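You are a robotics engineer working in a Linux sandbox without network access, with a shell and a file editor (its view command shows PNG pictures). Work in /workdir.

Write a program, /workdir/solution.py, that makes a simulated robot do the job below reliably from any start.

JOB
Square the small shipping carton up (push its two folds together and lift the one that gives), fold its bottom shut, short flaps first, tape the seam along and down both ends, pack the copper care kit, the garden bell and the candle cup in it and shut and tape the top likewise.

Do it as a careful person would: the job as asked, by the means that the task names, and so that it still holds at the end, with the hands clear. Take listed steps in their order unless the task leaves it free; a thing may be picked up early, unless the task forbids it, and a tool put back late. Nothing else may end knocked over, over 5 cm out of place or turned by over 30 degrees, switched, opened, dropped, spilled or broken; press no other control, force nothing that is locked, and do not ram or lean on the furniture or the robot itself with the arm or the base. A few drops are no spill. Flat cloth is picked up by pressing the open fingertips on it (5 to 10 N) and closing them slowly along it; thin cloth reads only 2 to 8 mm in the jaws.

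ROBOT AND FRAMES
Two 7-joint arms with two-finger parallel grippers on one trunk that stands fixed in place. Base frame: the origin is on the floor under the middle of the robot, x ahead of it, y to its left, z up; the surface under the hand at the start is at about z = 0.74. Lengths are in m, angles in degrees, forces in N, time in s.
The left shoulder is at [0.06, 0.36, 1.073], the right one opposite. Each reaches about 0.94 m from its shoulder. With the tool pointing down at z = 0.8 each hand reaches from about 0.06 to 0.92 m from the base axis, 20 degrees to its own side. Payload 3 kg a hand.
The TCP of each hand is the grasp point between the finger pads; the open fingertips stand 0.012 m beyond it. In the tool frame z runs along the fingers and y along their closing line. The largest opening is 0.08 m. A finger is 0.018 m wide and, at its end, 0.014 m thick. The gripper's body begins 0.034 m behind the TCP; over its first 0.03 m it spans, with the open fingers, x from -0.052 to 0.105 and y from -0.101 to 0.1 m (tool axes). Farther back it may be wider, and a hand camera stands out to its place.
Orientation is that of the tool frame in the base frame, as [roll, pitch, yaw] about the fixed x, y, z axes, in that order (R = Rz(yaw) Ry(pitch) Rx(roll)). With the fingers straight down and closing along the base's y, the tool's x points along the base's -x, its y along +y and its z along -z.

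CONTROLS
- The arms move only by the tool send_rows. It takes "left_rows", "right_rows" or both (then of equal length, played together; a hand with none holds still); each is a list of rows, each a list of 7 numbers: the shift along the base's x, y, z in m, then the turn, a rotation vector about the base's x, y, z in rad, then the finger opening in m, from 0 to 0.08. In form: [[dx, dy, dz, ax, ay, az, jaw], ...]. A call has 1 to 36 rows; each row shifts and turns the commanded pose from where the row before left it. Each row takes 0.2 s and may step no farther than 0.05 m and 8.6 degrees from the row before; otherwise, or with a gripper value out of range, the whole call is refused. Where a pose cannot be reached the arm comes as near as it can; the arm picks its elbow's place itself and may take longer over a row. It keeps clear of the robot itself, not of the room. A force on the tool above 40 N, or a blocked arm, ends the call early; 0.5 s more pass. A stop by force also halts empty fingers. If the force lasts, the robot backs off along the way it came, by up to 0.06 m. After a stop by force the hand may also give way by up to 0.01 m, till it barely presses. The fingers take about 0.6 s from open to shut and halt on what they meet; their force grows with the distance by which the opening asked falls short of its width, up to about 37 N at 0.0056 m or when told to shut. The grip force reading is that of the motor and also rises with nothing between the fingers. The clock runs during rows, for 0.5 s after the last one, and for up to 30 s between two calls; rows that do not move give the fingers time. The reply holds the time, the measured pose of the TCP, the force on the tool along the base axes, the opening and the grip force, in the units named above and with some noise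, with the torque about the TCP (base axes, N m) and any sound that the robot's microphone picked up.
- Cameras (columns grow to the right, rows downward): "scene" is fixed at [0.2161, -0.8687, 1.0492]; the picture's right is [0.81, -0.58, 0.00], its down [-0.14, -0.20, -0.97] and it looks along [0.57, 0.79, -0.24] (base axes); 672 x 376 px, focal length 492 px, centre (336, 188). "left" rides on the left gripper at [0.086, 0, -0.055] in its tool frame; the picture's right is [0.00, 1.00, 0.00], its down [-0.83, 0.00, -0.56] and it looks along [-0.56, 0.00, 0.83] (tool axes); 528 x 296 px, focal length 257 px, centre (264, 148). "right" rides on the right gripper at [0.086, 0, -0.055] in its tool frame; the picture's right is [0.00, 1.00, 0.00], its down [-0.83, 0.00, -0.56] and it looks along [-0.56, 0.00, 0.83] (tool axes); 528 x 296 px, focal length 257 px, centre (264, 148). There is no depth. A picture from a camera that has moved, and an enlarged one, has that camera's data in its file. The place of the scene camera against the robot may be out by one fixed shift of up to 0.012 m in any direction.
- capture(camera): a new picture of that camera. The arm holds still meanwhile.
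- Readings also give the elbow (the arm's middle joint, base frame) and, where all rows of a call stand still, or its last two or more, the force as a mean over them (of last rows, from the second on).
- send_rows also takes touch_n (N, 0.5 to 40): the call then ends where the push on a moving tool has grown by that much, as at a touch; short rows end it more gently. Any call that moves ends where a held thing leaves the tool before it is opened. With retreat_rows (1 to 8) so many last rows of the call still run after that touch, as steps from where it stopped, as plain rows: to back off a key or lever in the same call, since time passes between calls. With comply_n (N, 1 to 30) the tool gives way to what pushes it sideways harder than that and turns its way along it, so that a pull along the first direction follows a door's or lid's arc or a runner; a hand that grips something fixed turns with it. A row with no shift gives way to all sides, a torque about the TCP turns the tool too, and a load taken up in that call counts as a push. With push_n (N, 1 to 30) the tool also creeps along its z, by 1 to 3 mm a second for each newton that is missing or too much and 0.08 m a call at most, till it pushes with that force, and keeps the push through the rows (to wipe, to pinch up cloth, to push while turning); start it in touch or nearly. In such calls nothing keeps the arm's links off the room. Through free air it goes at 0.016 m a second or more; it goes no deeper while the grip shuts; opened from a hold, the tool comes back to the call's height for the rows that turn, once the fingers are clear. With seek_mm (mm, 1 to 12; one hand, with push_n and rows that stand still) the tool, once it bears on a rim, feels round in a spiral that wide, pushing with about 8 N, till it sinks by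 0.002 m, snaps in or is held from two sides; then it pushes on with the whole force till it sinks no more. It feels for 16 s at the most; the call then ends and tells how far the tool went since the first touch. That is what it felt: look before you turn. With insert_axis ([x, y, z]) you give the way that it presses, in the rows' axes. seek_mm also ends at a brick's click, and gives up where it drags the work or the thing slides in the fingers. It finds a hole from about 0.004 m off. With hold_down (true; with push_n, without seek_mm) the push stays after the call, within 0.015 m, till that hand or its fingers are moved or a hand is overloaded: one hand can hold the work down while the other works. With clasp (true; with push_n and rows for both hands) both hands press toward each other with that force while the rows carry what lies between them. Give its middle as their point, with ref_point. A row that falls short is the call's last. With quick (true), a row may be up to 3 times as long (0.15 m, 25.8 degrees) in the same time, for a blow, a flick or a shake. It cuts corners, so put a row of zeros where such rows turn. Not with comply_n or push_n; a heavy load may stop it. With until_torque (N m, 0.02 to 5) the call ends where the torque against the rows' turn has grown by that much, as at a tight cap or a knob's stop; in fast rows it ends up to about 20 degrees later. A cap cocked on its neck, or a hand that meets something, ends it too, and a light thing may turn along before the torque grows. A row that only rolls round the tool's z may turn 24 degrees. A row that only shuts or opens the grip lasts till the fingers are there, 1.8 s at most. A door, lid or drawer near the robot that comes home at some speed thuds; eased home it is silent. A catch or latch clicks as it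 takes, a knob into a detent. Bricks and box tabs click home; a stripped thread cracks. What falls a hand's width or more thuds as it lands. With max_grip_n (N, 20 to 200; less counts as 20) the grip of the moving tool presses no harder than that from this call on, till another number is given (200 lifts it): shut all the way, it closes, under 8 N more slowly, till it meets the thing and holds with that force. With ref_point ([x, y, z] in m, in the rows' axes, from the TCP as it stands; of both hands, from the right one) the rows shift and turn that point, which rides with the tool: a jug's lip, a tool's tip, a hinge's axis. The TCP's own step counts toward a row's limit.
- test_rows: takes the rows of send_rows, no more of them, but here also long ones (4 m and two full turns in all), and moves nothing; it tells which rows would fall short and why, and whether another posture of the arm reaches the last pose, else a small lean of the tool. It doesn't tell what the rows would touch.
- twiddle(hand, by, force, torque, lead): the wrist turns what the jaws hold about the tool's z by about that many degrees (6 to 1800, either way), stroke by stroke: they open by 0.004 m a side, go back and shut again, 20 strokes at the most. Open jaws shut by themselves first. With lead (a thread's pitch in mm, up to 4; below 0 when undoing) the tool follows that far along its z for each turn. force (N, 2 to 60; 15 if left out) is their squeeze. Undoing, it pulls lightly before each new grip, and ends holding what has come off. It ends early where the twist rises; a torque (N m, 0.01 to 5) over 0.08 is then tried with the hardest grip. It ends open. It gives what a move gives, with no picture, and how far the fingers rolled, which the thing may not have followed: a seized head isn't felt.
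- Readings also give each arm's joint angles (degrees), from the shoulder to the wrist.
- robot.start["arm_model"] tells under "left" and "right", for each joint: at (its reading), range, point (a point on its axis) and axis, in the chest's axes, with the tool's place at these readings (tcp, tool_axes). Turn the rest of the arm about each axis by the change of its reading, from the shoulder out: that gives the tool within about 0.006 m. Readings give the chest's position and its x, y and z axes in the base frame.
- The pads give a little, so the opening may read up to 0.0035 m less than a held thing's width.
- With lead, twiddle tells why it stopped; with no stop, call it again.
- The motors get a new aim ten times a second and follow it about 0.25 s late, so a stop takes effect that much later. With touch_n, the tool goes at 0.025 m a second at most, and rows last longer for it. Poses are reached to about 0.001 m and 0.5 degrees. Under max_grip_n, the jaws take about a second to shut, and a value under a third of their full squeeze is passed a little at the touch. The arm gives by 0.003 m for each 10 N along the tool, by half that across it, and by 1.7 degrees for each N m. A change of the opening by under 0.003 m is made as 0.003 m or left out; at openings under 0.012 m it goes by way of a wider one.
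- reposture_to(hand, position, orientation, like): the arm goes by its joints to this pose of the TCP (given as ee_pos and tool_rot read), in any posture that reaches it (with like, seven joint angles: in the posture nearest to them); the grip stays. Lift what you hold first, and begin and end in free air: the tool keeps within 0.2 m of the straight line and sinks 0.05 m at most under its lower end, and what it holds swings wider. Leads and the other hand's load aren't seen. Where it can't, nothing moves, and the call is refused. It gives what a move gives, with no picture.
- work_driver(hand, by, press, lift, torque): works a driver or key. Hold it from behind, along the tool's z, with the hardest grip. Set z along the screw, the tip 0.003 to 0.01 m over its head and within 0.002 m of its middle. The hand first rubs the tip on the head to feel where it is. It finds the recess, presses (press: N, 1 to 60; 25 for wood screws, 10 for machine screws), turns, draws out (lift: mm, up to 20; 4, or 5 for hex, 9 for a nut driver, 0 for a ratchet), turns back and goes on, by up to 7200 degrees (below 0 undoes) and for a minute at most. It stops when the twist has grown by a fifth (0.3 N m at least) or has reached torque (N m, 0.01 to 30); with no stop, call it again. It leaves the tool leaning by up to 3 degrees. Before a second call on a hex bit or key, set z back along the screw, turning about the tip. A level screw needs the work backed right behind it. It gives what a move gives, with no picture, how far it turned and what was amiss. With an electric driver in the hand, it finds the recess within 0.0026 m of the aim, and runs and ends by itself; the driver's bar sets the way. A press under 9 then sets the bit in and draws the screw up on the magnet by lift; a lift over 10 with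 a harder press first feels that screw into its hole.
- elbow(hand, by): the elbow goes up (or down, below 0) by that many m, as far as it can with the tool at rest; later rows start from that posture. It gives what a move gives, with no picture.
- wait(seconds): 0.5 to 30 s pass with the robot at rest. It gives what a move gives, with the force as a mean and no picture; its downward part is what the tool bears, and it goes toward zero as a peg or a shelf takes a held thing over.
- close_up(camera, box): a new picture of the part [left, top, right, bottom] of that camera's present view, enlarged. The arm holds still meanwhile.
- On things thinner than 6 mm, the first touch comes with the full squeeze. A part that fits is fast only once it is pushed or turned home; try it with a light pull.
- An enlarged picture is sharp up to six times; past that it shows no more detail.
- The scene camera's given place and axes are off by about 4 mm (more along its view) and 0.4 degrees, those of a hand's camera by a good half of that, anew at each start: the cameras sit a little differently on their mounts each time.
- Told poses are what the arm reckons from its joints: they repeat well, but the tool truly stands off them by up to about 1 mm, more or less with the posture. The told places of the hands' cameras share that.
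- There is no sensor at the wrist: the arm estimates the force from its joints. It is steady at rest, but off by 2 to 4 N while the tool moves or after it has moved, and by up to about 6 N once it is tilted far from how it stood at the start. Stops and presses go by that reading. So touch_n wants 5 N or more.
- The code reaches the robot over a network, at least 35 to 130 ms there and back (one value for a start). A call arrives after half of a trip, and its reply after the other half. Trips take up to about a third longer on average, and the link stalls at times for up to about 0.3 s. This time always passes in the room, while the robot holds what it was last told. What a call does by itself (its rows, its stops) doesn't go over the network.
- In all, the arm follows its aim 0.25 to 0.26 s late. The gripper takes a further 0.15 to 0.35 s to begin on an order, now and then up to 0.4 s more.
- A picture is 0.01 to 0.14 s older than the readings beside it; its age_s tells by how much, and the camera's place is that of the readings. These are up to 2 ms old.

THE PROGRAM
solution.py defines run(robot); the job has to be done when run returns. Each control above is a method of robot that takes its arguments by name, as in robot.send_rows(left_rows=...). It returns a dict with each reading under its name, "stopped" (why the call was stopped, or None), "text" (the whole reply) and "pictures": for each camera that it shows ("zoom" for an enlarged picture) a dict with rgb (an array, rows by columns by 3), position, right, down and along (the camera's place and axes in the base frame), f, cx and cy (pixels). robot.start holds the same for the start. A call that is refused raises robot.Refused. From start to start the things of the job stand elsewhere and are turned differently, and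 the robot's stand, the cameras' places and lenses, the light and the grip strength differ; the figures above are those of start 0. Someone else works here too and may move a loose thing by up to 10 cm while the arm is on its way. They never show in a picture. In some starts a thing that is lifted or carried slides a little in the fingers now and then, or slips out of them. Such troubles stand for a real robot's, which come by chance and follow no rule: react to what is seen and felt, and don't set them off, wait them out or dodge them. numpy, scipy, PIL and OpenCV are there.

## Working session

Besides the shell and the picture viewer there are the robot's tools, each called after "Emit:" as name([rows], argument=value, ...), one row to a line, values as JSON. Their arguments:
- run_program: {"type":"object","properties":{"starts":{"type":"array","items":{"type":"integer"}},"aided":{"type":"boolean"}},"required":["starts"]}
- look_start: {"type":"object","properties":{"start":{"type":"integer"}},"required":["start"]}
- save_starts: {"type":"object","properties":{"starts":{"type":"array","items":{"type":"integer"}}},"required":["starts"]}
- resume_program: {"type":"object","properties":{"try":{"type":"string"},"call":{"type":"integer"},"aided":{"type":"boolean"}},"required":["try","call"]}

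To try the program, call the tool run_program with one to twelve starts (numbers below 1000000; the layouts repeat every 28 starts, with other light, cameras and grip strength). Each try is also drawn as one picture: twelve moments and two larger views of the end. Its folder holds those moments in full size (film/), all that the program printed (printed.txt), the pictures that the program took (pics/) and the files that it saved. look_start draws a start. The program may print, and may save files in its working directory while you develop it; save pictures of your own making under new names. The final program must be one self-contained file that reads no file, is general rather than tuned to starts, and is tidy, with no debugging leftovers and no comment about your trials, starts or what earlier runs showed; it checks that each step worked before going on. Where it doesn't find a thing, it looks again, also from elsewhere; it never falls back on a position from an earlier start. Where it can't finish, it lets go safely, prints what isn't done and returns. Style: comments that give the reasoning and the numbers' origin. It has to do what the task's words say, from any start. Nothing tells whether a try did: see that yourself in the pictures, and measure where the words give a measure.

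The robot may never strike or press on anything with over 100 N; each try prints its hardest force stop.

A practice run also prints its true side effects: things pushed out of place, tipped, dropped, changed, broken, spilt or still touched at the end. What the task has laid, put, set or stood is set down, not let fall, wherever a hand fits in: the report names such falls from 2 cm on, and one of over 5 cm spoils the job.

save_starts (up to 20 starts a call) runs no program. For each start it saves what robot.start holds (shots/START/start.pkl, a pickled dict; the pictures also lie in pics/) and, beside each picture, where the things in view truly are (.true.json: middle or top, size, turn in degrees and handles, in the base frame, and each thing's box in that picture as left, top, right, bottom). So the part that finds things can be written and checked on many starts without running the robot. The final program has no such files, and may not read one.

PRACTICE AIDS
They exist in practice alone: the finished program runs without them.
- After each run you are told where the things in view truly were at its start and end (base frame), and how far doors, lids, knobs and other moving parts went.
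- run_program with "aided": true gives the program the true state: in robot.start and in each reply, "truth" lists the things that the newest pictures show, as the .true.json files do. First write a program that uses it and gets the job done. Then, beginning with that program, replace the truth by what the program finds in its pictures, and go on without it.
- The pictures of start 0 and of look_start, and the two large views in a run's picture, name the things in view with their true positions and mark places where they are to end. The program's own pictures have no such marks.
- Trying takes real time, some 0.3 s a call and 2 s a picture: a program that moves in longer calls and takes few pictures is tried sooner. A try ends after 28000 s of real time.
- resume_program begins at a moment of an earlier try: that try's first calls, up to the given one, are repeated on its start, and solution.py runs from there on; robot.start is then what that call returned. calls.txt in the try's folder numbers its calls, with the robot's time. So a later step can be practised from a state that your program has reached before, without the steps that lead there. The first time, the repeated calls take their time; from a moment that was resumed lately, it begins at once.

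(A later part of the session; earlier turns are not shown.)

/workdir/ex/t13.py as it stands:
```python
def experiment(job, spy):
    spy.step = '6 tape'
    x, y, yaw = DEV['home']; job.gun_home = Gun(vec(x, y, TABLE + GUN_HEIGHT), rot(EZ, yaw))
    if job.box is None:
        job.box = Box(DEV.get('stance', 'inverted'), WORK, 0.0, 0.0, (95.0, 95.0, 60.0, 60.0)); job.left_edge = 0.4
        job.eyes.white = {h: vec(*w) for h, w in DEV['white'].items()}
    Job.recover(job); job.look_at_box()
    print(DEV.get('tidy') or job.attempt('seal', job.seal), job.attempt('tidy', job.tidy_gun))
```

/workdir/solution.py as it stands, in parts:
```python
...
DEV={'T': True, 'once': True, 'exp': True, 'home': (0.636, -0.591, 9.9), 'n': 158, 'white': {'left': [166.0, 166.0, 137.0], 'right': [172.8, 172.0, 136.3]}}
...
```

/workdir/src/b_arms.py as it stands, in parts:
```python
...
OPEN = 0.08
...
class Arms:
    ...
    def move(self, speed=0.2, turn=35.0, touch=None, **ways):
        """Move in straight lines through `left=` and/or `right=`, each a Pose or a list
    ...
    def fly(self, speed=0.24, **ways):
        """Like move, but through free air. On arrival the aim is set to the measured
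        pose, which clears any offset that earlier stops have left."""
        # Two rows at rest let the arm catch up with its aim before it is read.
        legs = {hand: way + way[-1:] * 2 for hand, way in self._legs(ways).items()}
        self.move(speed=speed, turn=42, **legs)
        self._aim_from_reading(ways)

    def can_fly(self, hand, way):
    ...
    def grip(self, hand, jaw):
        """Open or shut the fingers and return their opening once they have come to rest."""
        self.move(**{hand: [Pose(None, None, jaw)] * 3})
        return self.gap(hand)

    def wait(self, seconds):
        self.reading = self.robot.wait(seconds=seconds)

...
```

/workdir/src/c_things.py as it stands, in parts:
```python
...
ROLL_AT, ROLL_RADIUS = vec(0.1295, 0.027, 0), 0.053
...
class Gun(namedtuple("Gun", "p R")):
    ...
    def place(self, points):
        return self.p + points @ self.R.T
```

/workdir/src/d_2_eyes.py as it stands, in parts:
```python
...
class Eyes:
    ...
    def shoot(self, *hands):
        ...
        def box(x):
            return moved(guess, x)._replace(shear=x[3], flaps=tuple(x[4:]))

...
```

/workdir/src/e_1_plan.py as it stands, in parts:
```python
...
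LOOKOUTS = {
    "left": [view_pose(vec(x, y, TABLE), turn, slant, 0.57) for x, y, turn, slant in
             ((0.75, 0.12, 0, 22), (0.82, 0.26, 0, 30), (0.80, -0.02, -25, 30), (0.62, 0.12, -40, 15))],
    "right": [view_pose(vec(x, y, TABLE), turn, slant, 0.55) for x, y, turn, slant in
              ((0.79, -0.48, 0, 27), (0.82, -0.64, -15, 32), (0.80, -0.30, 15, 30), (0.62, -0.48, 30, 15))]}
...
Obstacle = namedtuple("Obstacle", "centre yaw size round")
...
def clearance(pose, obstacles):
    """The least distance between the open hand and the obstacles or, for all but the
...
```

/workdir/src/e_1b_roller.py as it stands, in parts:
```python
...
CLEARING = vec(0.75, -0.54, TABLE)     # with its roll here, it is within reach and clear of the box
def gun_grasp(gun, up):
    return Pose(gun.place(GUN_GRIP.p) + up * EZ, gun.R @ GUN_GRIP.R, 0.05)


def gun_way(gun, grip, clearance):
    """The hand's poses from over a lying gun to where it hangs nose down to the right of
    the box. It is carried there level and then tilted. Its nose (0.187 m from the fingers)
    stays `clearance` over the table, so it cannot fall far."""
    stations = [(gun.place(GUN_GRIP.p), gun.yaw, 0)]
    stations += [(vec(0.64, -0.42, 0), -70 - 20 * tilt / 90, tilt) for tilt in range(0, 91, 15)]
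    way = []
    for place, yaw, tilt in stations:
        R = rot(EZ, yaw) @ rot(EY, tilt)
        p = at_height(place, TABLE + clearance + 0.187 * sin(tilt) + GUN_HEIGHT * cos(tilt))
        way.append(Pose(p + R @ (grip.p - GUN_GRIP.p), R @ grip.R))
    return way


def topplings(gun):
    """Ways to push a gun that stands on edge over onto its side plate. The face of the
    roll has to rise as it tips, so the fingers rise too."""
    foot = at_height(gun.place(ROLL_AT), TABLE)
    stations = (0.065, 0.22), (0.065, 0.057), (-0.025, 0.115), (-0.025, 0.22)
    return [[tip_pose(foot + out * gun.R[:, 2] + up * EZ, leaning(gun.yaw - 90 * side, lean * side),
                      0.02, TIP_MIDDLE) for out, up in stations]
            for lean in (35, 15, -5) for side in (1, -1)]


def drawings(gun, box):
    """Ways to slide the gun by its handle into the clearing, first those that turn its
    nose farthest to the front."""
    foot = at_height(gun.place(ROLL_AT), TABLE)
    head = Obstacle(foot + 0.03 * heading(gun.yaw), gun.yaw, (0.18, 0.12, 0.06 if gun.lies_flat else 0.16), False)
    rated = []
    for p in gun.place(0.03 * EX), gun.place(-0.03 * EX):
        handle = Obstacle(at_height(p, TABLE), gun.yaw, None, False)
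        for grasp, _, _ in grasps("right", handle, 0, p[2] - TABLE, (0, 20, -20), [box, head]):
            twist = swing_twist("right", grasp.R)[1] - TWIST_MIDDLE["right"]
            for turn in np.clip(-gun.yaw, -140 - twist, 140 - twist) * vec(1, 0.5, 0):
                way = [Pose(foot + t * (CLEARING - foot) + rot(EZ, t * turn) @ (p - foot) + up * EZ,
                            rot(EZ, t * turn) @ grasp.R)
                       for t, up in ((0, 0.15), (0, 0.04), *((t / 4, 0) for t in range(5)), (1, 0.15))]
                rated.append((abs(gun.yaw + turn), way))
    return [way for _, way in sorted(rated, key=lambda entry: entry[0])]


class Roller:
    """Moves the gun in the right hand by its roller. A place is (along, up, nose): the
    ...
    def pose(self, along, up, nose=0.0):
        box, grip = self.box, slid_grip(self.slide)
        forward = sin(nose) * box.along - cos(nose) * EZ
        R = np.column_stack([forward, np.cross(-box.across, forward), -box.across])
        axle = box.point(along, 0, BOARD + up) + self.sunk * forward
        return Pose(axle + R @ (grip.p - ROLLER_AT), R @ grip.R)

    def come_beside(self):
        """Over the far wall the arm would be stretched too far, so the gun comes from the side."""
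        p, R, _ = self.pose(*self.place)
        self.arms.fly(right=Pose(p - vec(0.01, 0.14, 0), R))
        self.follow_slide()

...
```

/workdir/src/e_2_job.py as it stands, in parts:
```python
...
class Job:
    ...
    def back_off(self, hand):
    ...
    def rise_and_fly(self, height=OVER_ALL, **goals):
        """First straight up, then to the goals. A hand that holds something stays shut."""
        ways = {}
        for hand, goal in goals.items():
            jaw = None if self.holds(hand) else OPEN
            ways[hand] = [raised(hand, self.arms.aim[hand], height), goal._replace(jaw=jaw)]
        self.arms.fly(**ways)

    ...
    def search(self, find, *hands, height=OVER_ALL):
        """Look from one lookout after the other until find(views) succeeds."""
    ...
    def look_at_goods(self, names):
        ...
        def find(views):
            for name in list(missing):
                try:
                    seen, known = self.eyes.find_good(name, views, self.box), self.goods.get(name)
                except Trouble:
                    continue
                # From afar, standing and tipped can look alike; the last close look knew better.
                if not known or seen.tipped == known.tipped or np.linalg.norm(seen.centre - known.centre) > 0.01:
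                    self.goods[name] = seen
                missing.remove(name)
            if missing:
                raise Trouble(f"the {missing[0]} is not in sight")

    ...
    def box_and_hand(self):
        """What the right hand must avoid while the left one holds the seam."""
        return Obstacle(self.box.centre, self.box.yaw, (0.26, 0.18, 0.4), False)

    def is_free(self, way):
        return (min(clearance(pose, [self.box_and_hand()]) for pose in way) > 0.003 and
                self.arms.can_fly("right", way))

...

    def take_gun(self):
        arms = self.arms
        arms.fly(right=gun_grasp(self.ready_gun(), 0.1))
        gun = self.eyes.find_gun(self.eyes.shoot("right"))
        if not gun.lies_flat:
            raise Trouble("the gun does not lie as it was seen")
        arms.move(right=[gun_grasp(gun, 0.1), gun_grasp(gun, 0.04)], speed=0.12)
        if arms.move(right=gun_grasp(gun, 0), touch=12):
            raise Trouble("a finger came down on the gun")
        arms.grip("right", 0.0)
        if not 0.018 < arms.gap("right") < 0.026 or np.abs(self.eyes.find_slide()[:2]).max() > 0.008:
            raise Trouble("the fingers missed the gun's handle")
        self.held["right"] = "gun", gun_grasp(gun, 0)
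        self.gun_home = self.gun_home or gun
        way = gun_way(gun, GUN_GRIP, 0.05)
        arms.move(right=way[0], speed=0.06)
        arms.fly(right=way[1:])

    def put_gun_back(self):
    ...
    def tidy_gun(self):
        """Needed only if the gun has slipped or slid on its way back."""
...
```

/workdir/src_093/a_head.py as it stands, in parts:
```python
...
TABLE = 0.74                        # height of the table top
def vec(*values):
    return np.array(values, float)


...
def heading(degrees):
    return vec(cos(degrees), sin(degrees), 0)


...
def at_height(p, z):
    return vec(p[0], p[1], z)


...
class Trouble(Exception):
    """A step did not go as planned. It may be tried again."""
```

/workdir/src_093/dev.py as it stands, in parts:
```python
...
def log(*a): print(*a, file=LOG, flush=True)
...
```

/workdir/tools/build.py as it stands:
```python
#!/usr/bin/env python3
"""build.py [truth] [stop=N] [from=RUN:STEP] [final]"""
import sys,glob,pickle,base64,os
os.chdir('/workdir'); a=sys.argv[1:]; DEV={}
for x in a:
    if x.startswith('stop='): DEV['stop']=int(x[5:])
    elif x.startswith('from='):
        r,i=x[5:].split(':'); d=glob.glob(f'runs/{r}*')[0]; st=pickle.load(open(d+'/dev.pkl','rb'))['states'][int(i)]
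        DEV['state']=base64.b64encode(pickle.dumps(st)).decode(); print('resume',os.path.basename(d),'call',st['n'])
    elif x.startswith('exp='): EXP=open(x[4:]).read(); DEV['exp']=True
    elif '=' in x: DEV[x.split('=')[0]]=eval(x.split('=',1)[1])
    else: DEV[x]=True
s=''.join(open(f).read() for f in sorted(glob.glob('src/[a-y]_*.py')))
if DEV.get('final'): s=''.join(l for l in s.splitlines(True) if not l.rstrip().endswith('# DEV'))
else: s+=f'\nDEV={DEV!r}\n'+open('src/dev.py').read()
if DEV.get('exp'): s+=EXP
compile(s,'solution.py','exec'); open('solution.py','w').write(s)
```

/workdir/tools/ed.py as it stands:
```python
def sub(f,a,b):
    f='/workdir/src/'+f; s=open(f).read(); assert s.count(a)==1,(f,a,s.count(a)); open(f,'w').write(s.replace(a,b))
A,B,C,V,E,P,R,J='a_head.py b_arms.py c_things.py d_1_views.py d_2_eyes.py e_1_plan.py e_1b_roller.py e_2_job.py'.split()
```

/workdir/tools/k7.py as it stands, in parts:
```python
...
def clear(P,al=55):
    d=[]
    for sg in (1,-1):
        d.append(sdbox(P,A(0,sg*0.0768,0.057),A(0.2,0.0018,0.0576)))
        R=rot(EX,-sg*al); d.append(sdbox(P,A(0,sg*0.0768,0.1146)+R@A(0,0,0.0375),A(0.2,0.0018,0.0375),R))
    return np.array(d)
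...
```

```bash
cd /workdir && cat > /tmp/e.py <<'E'
exec(open('/workdir/tools/ed.py').read())
s=open('/workdir/src/'+J).read()
a=s.index("    def is_free(self, way):"); b=s.index("    def take_gun(self):")
s=s[:a]+'''    def first_free(self, ways):
        """The first of the ways that the right hand can go, or None."""
        for way in ways:
            if (min(clearance(pose, [self.box_and_hand()]) for pose in way) > 0.003 and
                    self.arms.can_fly("right", way)):
                return way
        return None

    def topple(self, gun):
        """Lay a gun that stands on edge flat. Returns whether there was a way to."""
        way = not gun.lies_flat and self.first_free(topplings(gun))
        if way:
            self.arms.fly(right=way[:2])
            self.arms.move(right=way[2], speed=0.05)
            self.arms.move(right=way[3])
        return bool(way)

    def draw_out(self, gun):
        """Slide the gun into the clearing. Returns whether there was a way to."""
        arms = self.arms
        way = self.first_free(drawings(gun, self.box_and_hand()))
        if way:
            arms.fly(right=way[:2])
            if arms.move(right=way[2], touch=12):
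                raise Trouble("a finger came down on the gun")
            arms.grip("right", 0.0)
            arms.move(right=way[3:-1], speed=0.08, turn=25)
            arms.grip("right", OPEN)
            arms.move(right=way[-1])
        return bool(way)

    def ready_gun(self):
        """The gun as it lies ready to be taken. If it has slipped out of the fingers, it may
        have to be drawn out or laid flat first. Turned farther left than 45 degrees, its
        nose would sweep past the box."""
        for _ in range(5):
            gun = self.search(self.eyes.find_gun, "right")
            way = [gun_grasp(gun, 0.1), gun_grasp(gun, 0)]
            if gun.lies_flat and -100 < gun.yaw < 45 and self.first_free([way]):
                return gun
            self.gun_home = self.gun_home or gun
            near_box = gun.place(ROLL_AT)[1] > CLEARING[1] + 0.08
            means = (self.draw_out, self.topple) if near_box else (self.topple, self.draw_out)
            if not any(move(gun) for move in means):
                break
        raise Trouble("the gun does not lie where it can be taken")

'''+s[b:]
open('/workdir/src/'+J,'w').write(s)
sub(R,"vec(0.64, -0.42, 0)","vec(0.62, -0.52, 0)")
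E
python3 /tmp/e.py; python3 tools/build.py T exp=ex/t13.py "home=(0.636,-0.591,9.9)" n=158 "white={'left': [166.0, 166.0, 137.0], 'right': [172.8, 172.0, 136.3]}" once
```

```text
(no output)
```

Emit:
resume_program(try="093_start149", call=158, aided=true)

```text
start 149: the program ran to its end; ended at 324 s after 28 calls; force stops 0; side effects: none; picture: runs/107_start149/film.png
truly, at the start (base frame, m): small shipping carton middle [0.748, -0.157, 0.742], turned -107.0 degrees; copper care kit middle [0.671, 0.113, 0.756], turned 24.0 degrees; small shipping carton inside top [0.701, -0.142, 0.818], turned -107.0 degrees; garden bell middle [0.774, 0.007, 0.765], turned 107.0 degrees; candle cup middle [0.554, 0.14, 0.759], turned -154.0 degrees; small shipping carton back bottom flap middle [0.614, -0.272, 0.751], turned to 0.0 degrees (shut 90.0, open 0.0); small shipping carton right bottom flap middle [0.607, -0.307, 0.744], turned to -0.0 degrees (shut 90.0, open 0.0); small shipping carton back wall middle [0.703, -0.3, 0.751], turned to 178.0 degrees (shut 90.0, open 0.0); small shipping carton front bottom flap middle [0.658, -0.129, 0.742], turned to 0.0 degrees (shut 90.0, open 0.0); small shipping carton left bottom flap middle [0.673, -0.097, 0.748], turned to 0.0 degrees (shut 90.0, open 0.0); small shipping carton left wall middle [0.758, -0.123, 0.748], turned to 2.0 degrees (shut 90.0, open 0.0); small shipping carton back top flap middle [0.793, -0.328, 0.751], turned to 0.0 degrees (shut 90.0, open 0.0)
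truly, at the end (base frame, m): small shipping carton middle [0.663, -0.023, 0.871], turned -178.0 degrees; copper care kit middle [0.6, 0.246, 0.756], turned 90.0 degrees; garden bell middle [0.781, 0.196, 0.765], turned 107.0 degrees; candle cup middle [0.688, 0.269, 0.759], turned 175.0 degrees; small shipping carton back bottom flap middle [0.66, -0.146, 0.95], turned to 53.3 degrees (shut 90.0, open 0.0); small shipping carton front bottom flap middle [0.664, -0.053, 0.95], turned to 53.4 degrees (shut 90.0, open 0.0); small shipping carton right bottom flap middle [0.588, -0.103, 0.921], turned to 93.9 degrees (shut 90.0, open 0.0); small shipping carton back wall middle [0.66, -0.176, 0.871], turned to 92.6 degrees (shut 90.0, open 0.0); small shipping carton right wall middle [0.55, -0.103, 0.871], turned to 87.4 degrees (shut 90.0, open 0.0); small shipping carton left bottom flap middle [0.735, -0.096, 0.919], turned to 95.7 degrees (shut 90.0, open 0.0); red tape gun middle [0.65, -0.23, 0.769], turned -179.0 degrees
truly, parts that move: small shipping carton back bottom flap turns from 90 (shut) to 0 (open) degrees: 0 at the start, 0 to 90.4 on the way, 53.3 at the end; small shipping carton right bottom flap turns from 90 (shut) to 0 (open) degrees: -0 at the start, -0 to 94 on the way, 93.9 at the end; small shipping carton back wall turns from 90 (shut) to 0 (open) degrees: 178 at the start, 92.6 to 178 on the way, 92.6 at the end; small shipping carton front bottom flap turns from 90 (shut) to 0 (open) degrees: 0 at the start, 0 to 90.5 on the way, 53.4 at the end; small shipping carton left bottom flap turns from 90 (shut) to 0 (open) degrees: 0 at the start, 0 to 95.9 on the way, 95.7 at the end; small shipping carton left wall turns from 90 (shut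) to 0 (open) degrees: 2 at the start, 2 to 87.4 on the way, 87.4 at the end; small shipping carton back top flap turns from 90 (shut) to 0 (open) degrees: 0 at the start, 0 to 1.3 on the way, 1 at the end; small shipping carton right wall turns from 90 (shut) to 0 (open) degrees: 87.4 at the start, 87.4 to 87.4 on the way, 87.4 at the end
Trying to seal: the gun does not lie where it can be taken
FAILED 6 tape call 186 RuntimeError('once')
```

```bash
cd /workdir && grep -E "find_gun|topple|draw_out|!!|take_gun:19[23]|come_bes|put_gun" runs/107_start149/log.txt | cut -c1-170 | head -40
```

```text
   > find_gun (0.7758 -0.3006) -155.9 met 0.46 err (7.1 3.0 22.2) 1.1
178 [308] topple:1881<ready_gun:1912 R p(0.685 -0.420 0.807) F(-2 -1 -4) T(0.35 0.05 -0.07) g20.4/0 q(-14 47 1 88 29 70 37) 
179 [311] topple:1882<ready_gun:1912 R p(0.649 -0.338 0.865) F(0 -2 -3) T(0.22 0.17 0.06) g20.4/0 q(-9 33 3 104 31 66 42) 
180 [312] topple:1883<ready_gun:1912 R p(0.649 -0.338 0.970) F(-1 1 -4) T(0.29 0.08 -0.08) g20.4/0 q(-9 24 2 102 30 76 47) 
   > find_gun (0.7440 -0.2114) -178.8 met 0.74 err (1.0 0.4 0.0) 0.2
!! recover <run_path>.Trouble: the gun does not lie where it can be taken
```

```bash
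cd /workdir && cat > ex/t12.py <<'E'
def experiment(job, spy):
    A = job.arms; spy.step = '6 tape'
    for k in DEV['ks']:
        DEV['drop'] = {'gun': [k]}; spy.carried['right'] = 0
        try:
            job.take_gun(); Roller(A, job.eyes, job.box).come_beside(); job.put_gun_back()
        except Trouble as e: log('TROUBLE', e)
        z = A.pose('right').p
        job.held.clear(); job.back_off('right'); A.wait(1)
        job.rise_and_fly(right=LOOKOUTS['right'][0]); job.eyes.shoot('right')
        t = spy.truth['red tape gun']; print(k, z, {q: t[q] for q in ('yaw', 'tilt', 'handles')})
        DEV['drop'] = {}
        try:
            job.tidy_gun()
        except Trouble as e: print('  not recovered', e); break
E
python3 tools/build.py T from=094_start148:6 exp=ex/t12.py "ks=[16,17,18,19,20,21,22,23,24]"
```

```text
resume 094_start148 call 126
```

Emit:
resume_program(try="094_start148", call=126, aided=true)

```text
start 148: the program ran to its end; ended at 482 s after 156 calls; force stops 0; side effects: ship gun on the floor; picture: runs/108_start148/film.png
truly, at the start (base frame, m): small shipping carton middle [0.691, -0.146, 0.742], turned -74.0 degrees; copper care kit middle [0.8, 0.209, 0.756], turned -37.0 degrees; small shipping carton inside top [0.644, -0.16, 0.818], turned -74.0 degrees; garden bell middle [0.849, 0.036, 0.765], turned -115.0 degrees; candle cup middle [0.674, 0.238, 0.759], turned 140.0 degrees; small shipping carton left bottom flap middle [0.595, -0.137, 0.748], turned to 0.0 degrees (shut 90.0, open 0.0); small shipping carton front bottom flap middle [0.601, -0.172, 0.742], turned to 0.0 degrees (shut 90.0, open 0.0); small shipping carton back bottom flap middle [0.643, -0.316, 0.751], turned to 0.0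 degrees (shut 90.0, open 0.0); small shipping carton left wall middle [0.681, -0.112, 0.748], turned to 2.0 degrees (shut 90.0, open 0.0); small shipping carton right bottom flap middle [0.656, -0.349, 0.744], turned to -0.0 degrees (shut 90.0, open 0.0); small shipping carton back wall middle [0.733, -0.29, 0.751], turned to 178.0 degrees (shut 90.0, open 0.0); small shipping carton right wall middle [0.743, -0.324, 0.744], turned to 2.0 degrees (shut 90.0, open 0.0); small shipping carton left top flap middle [0.768, -0.087, 0.748], turned to 0.0 degrees (shut 90.0, open 0.0); small shipping carton front top flap middle [0.781, -0.12, 0.742], turned to 0.0 degrees (shut 90.0, open 0.0); small shipping carton back top flap middle [0.823, -0.264, 0.751], turned to 0.0 degrees (shut 90.0, open 0.0)
truly, at the end (base frame, m): small shipping carton middle [0.685, -0.026, 0.871], turned -180.0 degrees; copper care kit middle [0.78, 0.216, 0.756], turned -90.0 degrees; garden bell middle [0.601, 0.182, 0.765], turned -54.0 degrees; candle cup middle [0.674, 0.238, 0.759], turned 140.0 degrees; small shipping carton front bottom flap middle [0.685, -0.056, 0.95], turned to 53.1 degrees (shut 90.0, open 0.0); small shipping carton right bottom flap middle [0.608, -0.104, 0.922], turned to 92.1 degrees (shut 90.0, open 0.0); small shipping carton back bottom flap middle [0.679, -0.149, 0.95], turned to 53.0 degrees (shut 90.0, open 0.0); small shipping carton right wall middle [0.57, -0.103, 0.871], turned to 87.5 degrees (shut 90.0, open 0.0); small shipping carton left bottom flap middle [0.756, -0.101, 0.918], turned to 98.1 degrees (shut 90.0, open 0.0); small shipping carton back wall middle [0.679, -0.179, 0.871], turned to 92.5 degrees (shut 90.0, open 0.0)
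truly, parts that move: small shipping carton left bottom flap turns from 90 (shut) to 0 (open) degrees: 0 at the start, 0 to 98.1 on the way, 98.1 at the end; small shipping carton front bottom flap turns from 90 (shut) to 0 (open) degrees: 0 at the start, 0 to 53.1 on the way, 53.1 at the end; small shipping carton back bottom flap turns from 90 (shut) to 0 (open) degrees: 0 at the start, 0 to 53 on the way, 53 at the end; small shipping carton left wall turns from 90 (shut) to 0 (open) degrees: 2 at the start, 2 to 2 on the way, 2 at the end; small shipping carton right bottom flap turns from 90 (shut) to 0 (open) degrees: -0 at the start, -0 to 92.1 on the way, 92.1 at the end; small shipping carton back wall turns from 90 (shut) to 0 (open) degrees: 178 at the start, 92.5 to 178 on the way, 92.5 at the end; small shipping carton right wall turns from 90 (shut) to 0 (open) degrees: 2 at the start, 2 to 87.5 on the way, 87.5 at the end; small shipping carton left top flap turns from 90 (shut) to 0 (open) degrees: 0 at the start, 0 to 0 on the way, 0 at the end
16 [ 0.6204 -0.5201  0.943 ] {'yaw': -79.0, 'tilt': 0, 'handles': [[0.558, -0.411, 0.769]]}
17 [ 0.6196 -0.5202  0.9548] {'yaw': -107.0, 'tilt': 0, 'handles': [[0.6, -0.344, 0.769]]}
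18 [ 0.6206 -0.52    0.9672] {'yaw': -72.0, 'tilt': 0, 'handles': [[0.527, -0.372, 0.769]]}
19 [ 0.6205 -0.5203  0.9729] {'yaw': -84.0, 'tilt': 90, 'handles': [[0.665, -0.368, 0.772]]}
  not recovered the tape gun is not in sight
ok 16 calls 282
```

```bash
cd /workdir && grep -E "find_gun|topple|draw_out|!!|TROUBLE" runs/108_start148/log.txt | cut -c1-170 | tail -28
```

```text
185 [326] draw_out:1891<ready_gun:1912 R p(0.590 -0.373 0.809) F(-0 -2 0) T(0.19 0.05 0.00) g80.1/0 q(3 26 -1 125 -29 39 -47) 
186 [329] draw_out:1892<ready_gun:1912 R p(0.591 -0.373 0.769) F(1 -1 1) T(0.16 0.22 -0.15) g80.1/0 q(4 32 -2 123 -31 36 -44) 
187 [331] draw_out:1894<ready_gun:1912 R p(0.591 -0.373 0.769) F(1 -1 1) T(0.19 0.20 -0.19) g22.0/40 q(4 32 -2 123 -31 36 -44) 
188 [336] draw_out:1895<ready_gun:1912 R p(0.650 -0.567 0.769) F(-1 2 3) T(-0.14 0.19 -0.02) g22.0/40 q(-54 46 28 115 -56 10 -163) 
189 [338] draw_out:1896<ready_gun:1912 R p(0.650 -0.566 0.769) F(-1 0 2) T(0.00 -0.20 -0.03) g80.1/0 q(-54 46 28 115 -56 10 -162) 
190 [340] draw_out:1897<ready_gun:1912 R p(0.650 -0.567 0.919) F(-2 -1 1) T(0.14 0.05 0.00) g80.1/0 q(-73 31 52 122 -39 23 -175) 
   > find_gun (0.6213 -0.5660) 0.4 met 0.94 err (1.3 1.4 0.0) 0.4
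   > find_gun (0.6201 -0.5655) 0.1 met 0.86 err (0.1 1.7 0.0) 0.1
   > find_gun (0.6973 -0.6203) -14.4 met 0.92 err (1.5 1.4 0.0) 0.6
   > find_gun (0.6969 -0.6202) -14.3 met 0.92
   > find_gun (0.6955 -0.6196) -14.7 met 0.82 err (-0.4 1.7 0.0) 0.3
!! inject gun 18
TROUBLE injected drop
   > find_gun (0.5277 -0.3723) -72.2 met 0.95 err (0.5 -0.3 0.0) -0.2
   > find_gun (0.5279 -0.3713) -72.3 met 0.85 err (0.5 0.6 0.0) -0.3
   > find_gun (0.6958 -0.6174) -14.4 met 0.92 err (1.0 1.3 0.0) 0.6
   > find_gun (0.6955 -0.6177) -14.4 met 0.91
   > find_gun (0.6944 -0.6174) -14.7 met 0.81 err (-0.5 0.9 0.0) 0.3
!! inject gun 19
TROUBLE injected drop
   > find_gun (0.6644 -0.3675) -84.8 met 0.55 err (-1.8 4.6 22.2) -0.8
272 [470] topple:1881<ready_gun:1912 R p(0.744 -0.491 0.809) F(-0 -1 -0) T(0.23 0.00 -0.18) g20.3/0 q(-7 54 -4 72 -1 68 -15) 
273 [472] topple:1882<ready_gun:1912 R p(0.654 -0.500 0.866) F(-0 -1 1) T(-0.02 0.20 -0.05) g20.3/0 q(-8 33 -5 100 -2 61 -17) 
274 [474] topple:1883<ready_gun:1912 R p(0.654 -0.499 0.972) F(-0 -0 0) T(0.00 0.21 -0.13) g20.3/0 q(-8 25 -5 97 -2 72 -17) heard: thud
   > find_gun TROUBLE the tape gun is not in sight met 0.55
   > find_gun TROUBLE the tape gun is not in sight met 0.55
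   > find_gun TROUBLE the tape gun is not in sight met 0.00
   > find_gun TROUBLE the tape gun is not in sight met 0.00
```

View /workdir/runs/108_start148/film.png

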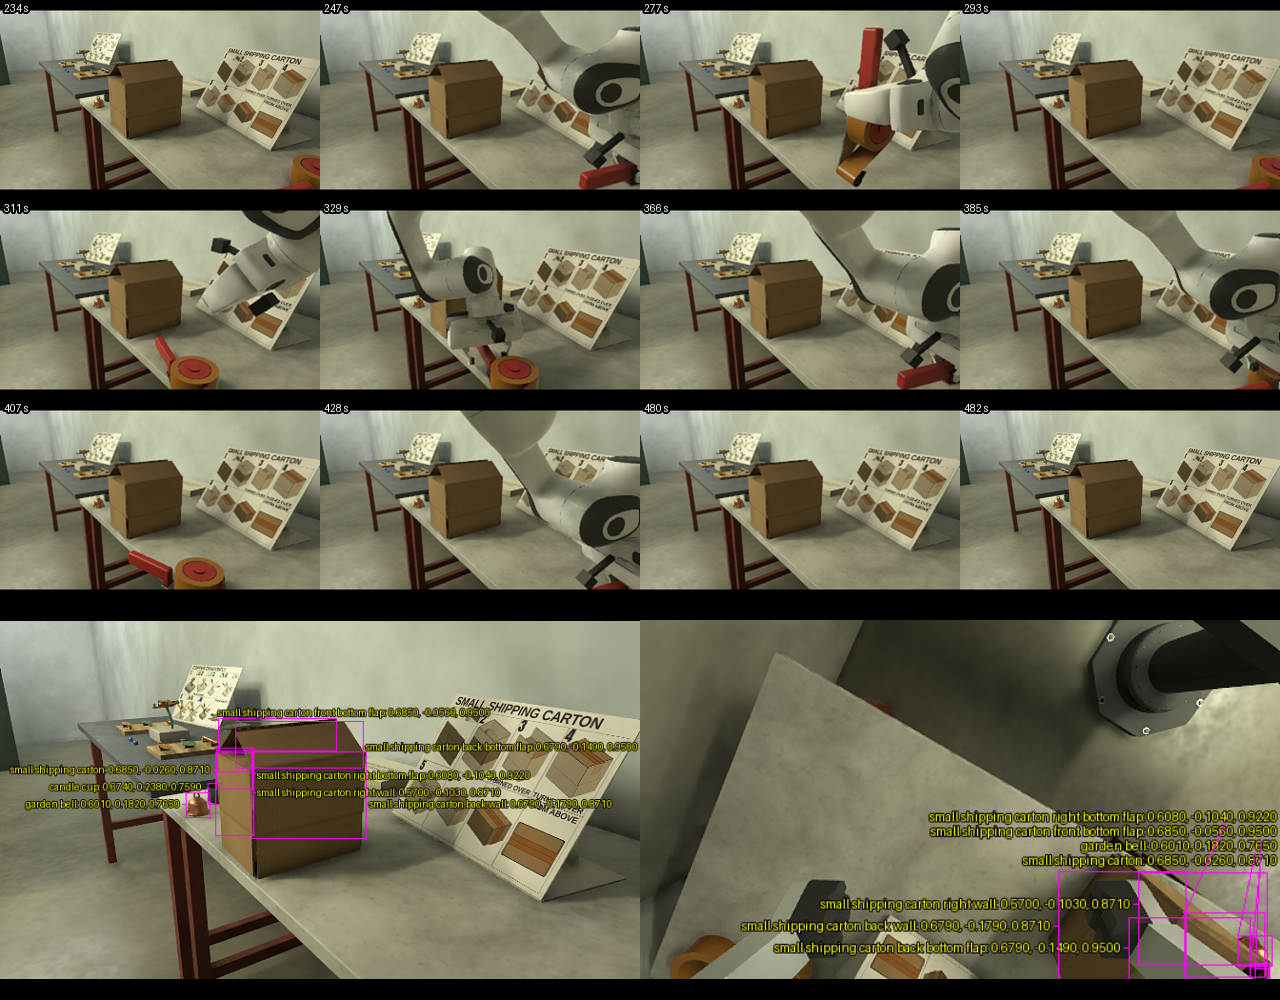

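```bash
cd /workdir && cat > /tmp/e.py <<'E'
exec(open('/workdir/tools/ed.py').read())
sub(R,"vec(0.62, -0.52, 0)","vec(0.67, -0.52, 0)")
sub(R,'''    roll has to rise as it tips, so the fingers rise too."""
    foot = at_height(gun.place(ROLL_AT), TABLE)
''','''    roll has to rise as it tips, so the fingers rise too. The roll lands 0.12 m away, which
    must be in the clearing."""
    foot = at_height(gun.place(ROLL_AT), TABLE)
    if gun.lies_flat or np.linalg.norm(foot - 0.12 * gun.R[:, 2] - CLEARING) > 0.15:
        return []
''')
sub(J,"way = not gun.lies_flat and self.first_free(topplings(gun))","way = self.first_free(topplings(gun))")
sub(J,'''            near_box = gun.place(ROLL_AT)[1] > CLEARING[1] + 0.08
            means = (self.draw_out, self.topple) if near_box else (self.topple, self.draw_out)
            if not any(move(gun) for move in means):
''','''            if not (self.topple(gun) or self.draw_out(gun)):
''')
E
python3 /tmp/e.py; python3 tools/build.py T from=094_start148:6 exp=ex/t12.py "ks=[19,20,18,21,22,19,20,23,24]"
```

```text
resume 094_start148 call 126
```

Emit:
resume_program(try="094_start148", call=126, aided=true)

```text
start 148: the program ran to its end; ended at 270 s after 25 calls; force stops 0; side effects: none; picture: runs/109_start148/film.png
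truly, at the start (base frame, m): small shipping carton middle [0.691, -0.146, 0.742], turned -74.0 degrees; copper care kit middle [0.8, 0.209, 0.756], turned -37.0 degrees; small shipping carton inside top [0.644, -0.16, 0.818], turned -74.0 degrees; garden bell middle [0.849, 0.036, 0.765], turned -115.0 degrees; candle cup middle [0.674, 0.238, 0.759], turned 140.0 degrees; small shipping carton left bottom flap middle [0.595, -0.137, 0.748], turned to 0.0 degrees (shut 90.0, open 0.0); small shipping carton front bottom flap middle [0.601, -0.172, 0.742], turned to 0.0 degrees (shut 90.0, open 0.0); small shipping carton back bottom flap middle [0.643, -0.316, 0.751], turned to 0.0 degrees (shut 90.0, open 0.0); small shipping carton left wall middle [0.681, -0.112, 0.748], turned to 2.0 degrees (shut 90.0, open 0.0); small shipping carton right bottom flap middle [0.656, -0.349, 0.744], turned to -0.0 degrees (shut 90.0, open 0.0); small shipping carton back wall middle [0.733, -0.29, 0.751], turned to 178.0 degrees (shut 90.0, open 0.0); small shipping carton right wall middle [0.743, -0.324, 0.744], turned to 2.0 degrees (shut 90.0, open 0.0); small shipping carton left top flap middle [0.768, -0.087, 0.748], turned to 0.0 degrees (shut 90.0, open 0.0); small shipping carton front top flap middle [0.781, -0.12, 0.742], turned to 0.0 degrees (shut 90.0, open 0.0); small shipping carton back top flap middle [0.823, -0.264, 0.751], turned to 0.0 degrees (shut 90.0, open 0.0)
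truly, at the end (base frame, m): small shipping carton middle [0.685, -0.026, 0.871], turned -180.0 degrees; copper care kit middle [0.78, 0.216, 0.756], turned -90.0 degrees; garden bell middle [0.601, 0.182, 0.765], turned -54.0 degrees; candle cup middle [0.674, 0.238, 0.759], turned 140.0 degrees; small shipping carton front bottom flap middle [0.685, -0.056, 0.95], turned to 53.1 degrees (shut 90.0, open 0.0); small shipping carton right bottom flap middle [0.608, -0.104, 0.922], turned to 92.1 degrees (shut 90.0, open 0.0); small shipping carton back bottom flap middle [0.679, -0.149, 0.95], turned to 53.0 degrees (shut 90.0, open 0.0); small shipping carton right wall middle [0.57, -0.103, 0.871], turned to 87.5 degrees (shut 90.0, open 0.0); small shipping carton left bottom flap middle [0.756, -0.101, 0.918], turned to 98.1 degrees (shut 90.0, open 0.0); small shipping carton back wall middle [0.679, -0.179, 0.871], turned to 92.5 degrees (shut 90.0, open 0.0)
truly, parts that move: small shipping carton left bottom flap turns from 90 (shut) to 0 (open) degrees: 0 at the start, 0 to 98.1 on the way, 98.1 at the end; small shipping carton front bottom flap turns from 90 (shut) to 0 (open) degrees: 0 at the start, 0 to 53.1 on the way, 53.1 at the end; small shipping carton back bottom flap turns from 90 (shut) to 0 (open) degrees: 0 at the start, 0 to 53 on the way, 53 at the end; small shipping carton left wall turns from 90 (shut) to 0 (open) degrees: 2 at the start, 2 to 2 on the way, 2 at the end; small shipping carton right bottom flap turns from 90 (shut) to 0 (open) degrees: -0 at the start, -0 to 92.1 on the way, 92.1 at the end; small shipping carton back wall turns from 90 (shut) to 0 (open) degrees: 178 at the start, 92.5 to 178 on the way, 92.5 at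 the end; small shipping carton right wall turns from 90 (shut) to 0 (open) degrees: 2 at the start, 2 to 87.5 on the way, 87.5 at the end; small shipping carton left top flap turns from 90 (shut) to 0 (open) degrees: 0 at the start, 0 to 0 on the way, 0 at the end
19 [ 0.6703 -0.5199  0.9725] {'yaw': -80.0, 'tilt': 176, 'handles': [[0.854, -0.326, 0.761]]}
  not recovered the tape gun is not in sight
ok 16 calls 151
```

```bash
cd /workdir && grep -E "find_gun|topple|draw_out|!!|TROUBLE" runs/109_start148/log.txt | cut -c1-170 | tail -22
```

```text
   > find_gun (0.7000 -0.6233) -14.2 met 0.92
   > find_gun (0.6988 -0.6228) -14.6 met 0.81 err (-0.4 0.6 0.0) -0.6
!! inject gun 19
TROUBLE injected drop
   > find_gun TROUBLE the tape gun is not in sight met 0.21
   > find_gun TROUBLE the tape gun is not in sight met 0.38
   > find_gun TROUBLE the tape gun is not in sight met 0.30
   > find_gun TROUBLE the tape gun is not in sight met 0.33
```

```bash
cd /workdir && grep -n "" runs/108_start148/calls.txt | tail -24 | cut -d: -f2 | tr '\n' ';'; python3 tools/build.py T from=094_start148:6 exp=ex/t13.py "home=(0.695,-0.617,-14.6)" tidy once
```

```text
259 450.6 s send_rows;260 454.5 s send_rows;261 456.3 s send_rows;262 458.0 s send_rows;263 460.0 s send_rows;264 461.5 s wait;265 465.1 s send_rows;266 465.1 s capture;267 466.5 s send_rows;268 466.6 s capture;269 466.7 s test_rows;270 466.8 s test_rows;271 466.8 s test_rows;272 469.6 s send_rows;273 472.3 s send_rows;274 473.5 s send_rows;275 475.4 s send_rows;276 475.5 s capture;277 477.3 s send_rows;278 477.3 s capture;279 479.5 s send_rows;280 479.5 s capture;281 481.7 s send_rows;282 481.7 s capture;resume 094_start148 call 126
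```

Emit:
resume_program(try="108_start148", call=266, aided=true)

```text
start 148: the program ran to its end; ended at 539 s after 42 calls; force stops 0; side effects: none; picture: runs/110_start148/film.png
truly, at the start (base frame, m): small shipping carton middle [0.691, -0.146, 0.742], turned -74.0 degrees; copper care kit middle [0.8, 0.209, 0.756], turned -37.0 degrees; small shipping carton inside top [0.644, -0.16, 0.818], turned -74.0 degrees; garden bell middle [0.849, 0.036, 0.765], turned -115.0 degrees; candle cup middle [0.674, 0.238, 0.759], turned 140.0 degrees; small shipping carton left bottom flap middle [0.595, -0.137, 0.748], turned to 0.0 degrees (shut 90.0, open 0.0); small shipping carton front bottom flap middle [0.601, -0.172, 0.742], turned to 0.0 degrees (shut 90.0, open 0.0); small shipping carton back bottom flap middle [0.643, -0.316, 0.751], turned to 0.0 degrees (shut 90.0, open 0.0); small shipping carton left wall middle [0.681, -0.112, 0.748], turned to 2.0 degrees (shut 90.0, open 0.0); small shipping carton right bottom flap middle [0.656, -0.349, 0.744], turned to -0.0 degrees (shut 90.0, open 0.0); small shipping carton back wall middle [0.733, -0.29, 0.751], turned to 178.0 degrees (shut 90.0, open 0.0); small shipping carton right wall middle [0.743, -0.324, 0.744], turned to 2.0 degrees (shut 90.0, open 0.0); small shipping carton left top flap middle [0.768, -0.087, 0.748], turned to 0.0 degrees (shut 90.0, open 0.0); small shipping carton front top flap middle [0.781, -0.12, 0.742], turned to 0.0 degrees (shut 90.0, open 0.0); small shipping carton back top flap middle [0.823, -0.264, 0.751], turned to 0.0 degrees (shut 90.0, open 0.0)
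truly, at the end (base frame, m): small shipping carton middle [0.685, -0.026, 0.871], turned -180.0 degrees; copper care kit middle [0.78, 0.216, 0.756], turned -90.0 degrees; garden bell middle [0.601, 0.182, 0.765], turned -54.0 degrees; candle cup middle [0.674, 0.238, 0.759], turned 140.0 degrees; small shipping carton back bottom flap middle [0.679, -0.149, 0.95], turned to 53.0 degrees (shut 90.0, open 0.0); small shipping carton front bottom flap middle [0.685, -0.056, 0.95], turned to 53.1 degrees (shut 90.0, open 0.0); small shipping carton right bottom flap middle [0.608, -0.104, 0.922], turned to 92.1 degrees (shut 90.0, open 0.0); small shipping carton back wall middle [0.679, -0.179, 0.871], turned to 92.5 degrees (shut 90.0, open 0.0); small shipping carton right wall middle [0.57, -0.103, 0.871], turned to 87.5 degrees (shut 90.0, open 0.0); small shipping carton left bottom flap middle [0.756, -0.101, 0.918], turned to 98.1 degrees (shut 90.0, open 0.0)
truly, parts that move: small shipping carton left bottom flap turns from 90 (shut) to 0 (open) degrees: 0 at the start, 0 to 98.1 on the way, 98.1 at the end; small shipping carton front bottom flap turns from 90 (shut) to 0 (open) degrees: 0 at the start, 0 to 53.1 on the way, 53.1 at the end; small shipping carton back bottom flap turns from 90 (shut) to 0 (open) degrees: 0 at the start, 0 to 53 on the way, 53 at the end; small shipping carton left wall turns from 90 (shut) to 0 (open) degrees: 2 at the start, 2 to 2 on the way, 2 at the end; small shipping carton right bottom flap turns from 90 (shut) to 0 (open) degrees: -0 at the start, -0 to 92.1 on the way, 92.1 at the end; small shipping carton back wall turns from 90 (shut) to 0 (open) degrees: 178 at the start, 92.5 to 178 on the way, 92.5 at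 the end; small shipping carton right wall turns from 90 (shut) to 0 (open) degrees: 2 at the start, 2 to 87.5 on the way, 87.5 at the end; small shipping carton left top flap turns from 90 (shut) to 0 (open) degrees: 0 at the start, 0 to 0 on the way, 0 at the end
True True
ok 16 calls 168
```

```bash
cd /workdir && grep -E "find_gun|topple|draw_out|!!|TROUBLE" runs/110_start148/log.txt | cut -c1-170 | tail -22
```

```text
   > find_gun (0.6643 -0.3676) -84.8 met 0.57 err (-2.0 4.4 22.2) -0.8
136 [479] draw_out:1894<ready_gun:1913 R p(0.666 -0.396 0.823) F(2 -1 1) T(0.10 0.33 0.01) g79.8/0 q(10 32 -11 115 -26 35 107) 
137 [481] draw_out:1895<ready_gun:1913 R p(0.667 -0.395 0.782) F(-0 -2 2) T(0.25 0.15 -0.13) g79.8/0 q(10 37 -11 113 -26 31 109) 
138 [483] draw_out:1897<ready_gun:1913 R p(0.667 -0.395 0.782) F(-1 -0 0) T(0.02 0.15 -0.11) g33.9/40 q(10 37 -11 113 -26 32 108) 
139 [487] draw_out:1898<ready_gun:1913 R p(0.648 -0.540 0.782) F(-2 -0 3) T(0.12 0.02 -0.13) g33.9/40 q(-47 41 23 120 -47 7 15) 
140 [489] draw_out:1899<ready_gun:1913 R p(0.648 -0.540 0.783) F(-1 -0 2) T(0.08 0.03 -0.08) g80.1/0 q(-47 41 23 120 -47 7 14) 
141 [491] draw_out:1900<ready_gun:1913 R p(0.647 -0.540 0.932) F(-2 -0 0) T(0.06 -0.11 0.07) g80.1/0 q(-69 25 50 126 -30 22 1) 
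   > find_gun (0.6232 -0.5387) 0.1 met 0.64 err (-1.9 0.4 22.2) 0.1
145 [498] topple:1884<ready_gun:1913 R p(0.754 -0.466 0.807) F(0 -1 0) T(0.18 0.17 -0.01) g20.3/0 q(-34 60 45 85 -80 74 -51) 
146 [500] topple:1885<ready_gun:1913 R p(0.754 -0.557 0.865) F(-1 -1 0) T(-0.04 0.09 -0.09) g20.3/0 q(-42 55 46 85 -79 72 -60) 
147 [502] topple:1886<ready_gun:1913 R p(0.754 -0.556 0.970) F(0 -3 2) T(0.32 0.16 -0.16) g20.3/0 q(-45 46 51 85 -73 78 -66) 
   > find_gun (0.6250 -0.6093) -32.6 met 0.90 err (1.3 1.1 0.0) 0.4
   > find_gun (0.6243 -0.6088) -32.9 met 0.85 err (0.4 1.3 0.0) 0.1
   > find_gun (0.6948 -0.6154) -14.7 met 0.92 err (0.8 0.9 0.0) 0.3
```

```bash
cd /workdir && cat > /tmp/e.py <<'E'
exec(open('/workdir/tools/ed.py').read())
sub(R,'''    head = Obstacle(foot + 0.03 * heading(gun.yaw), gun.yaw, (0.18, 0.12, 0.06 if gun.lies_flat else 0.16), False)
''','''    size = 0.18, 0.12, 0.06 if gun.lies_flat else 0.16      # of the roll and roller together
    head = Obstacle(foot + 0.03 * heading(gun.yaw), gun.yaw, size, False)
''')
sub(J,'''                if not known or seen.tipped == known.tipped or np.linalg.norm(seen.centre - known.centre) > 0.01:
                    self.goods[name] = seen
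''','''                unmoved = known and np.linalg.norm(seen.centre - known.centre) < 0.01
                if not (unmoved and seen.tipped != known.tipped):
                    self.goods[name] = seen
''')
E
python3 /tmp/e.py; awk 'length>110 && !/# DEV$/ {print FILENAME": "FNR}' src/[a-y]_*.py; python3 tools/build.py; cp -r src src_111
```

```text
(no output)
```

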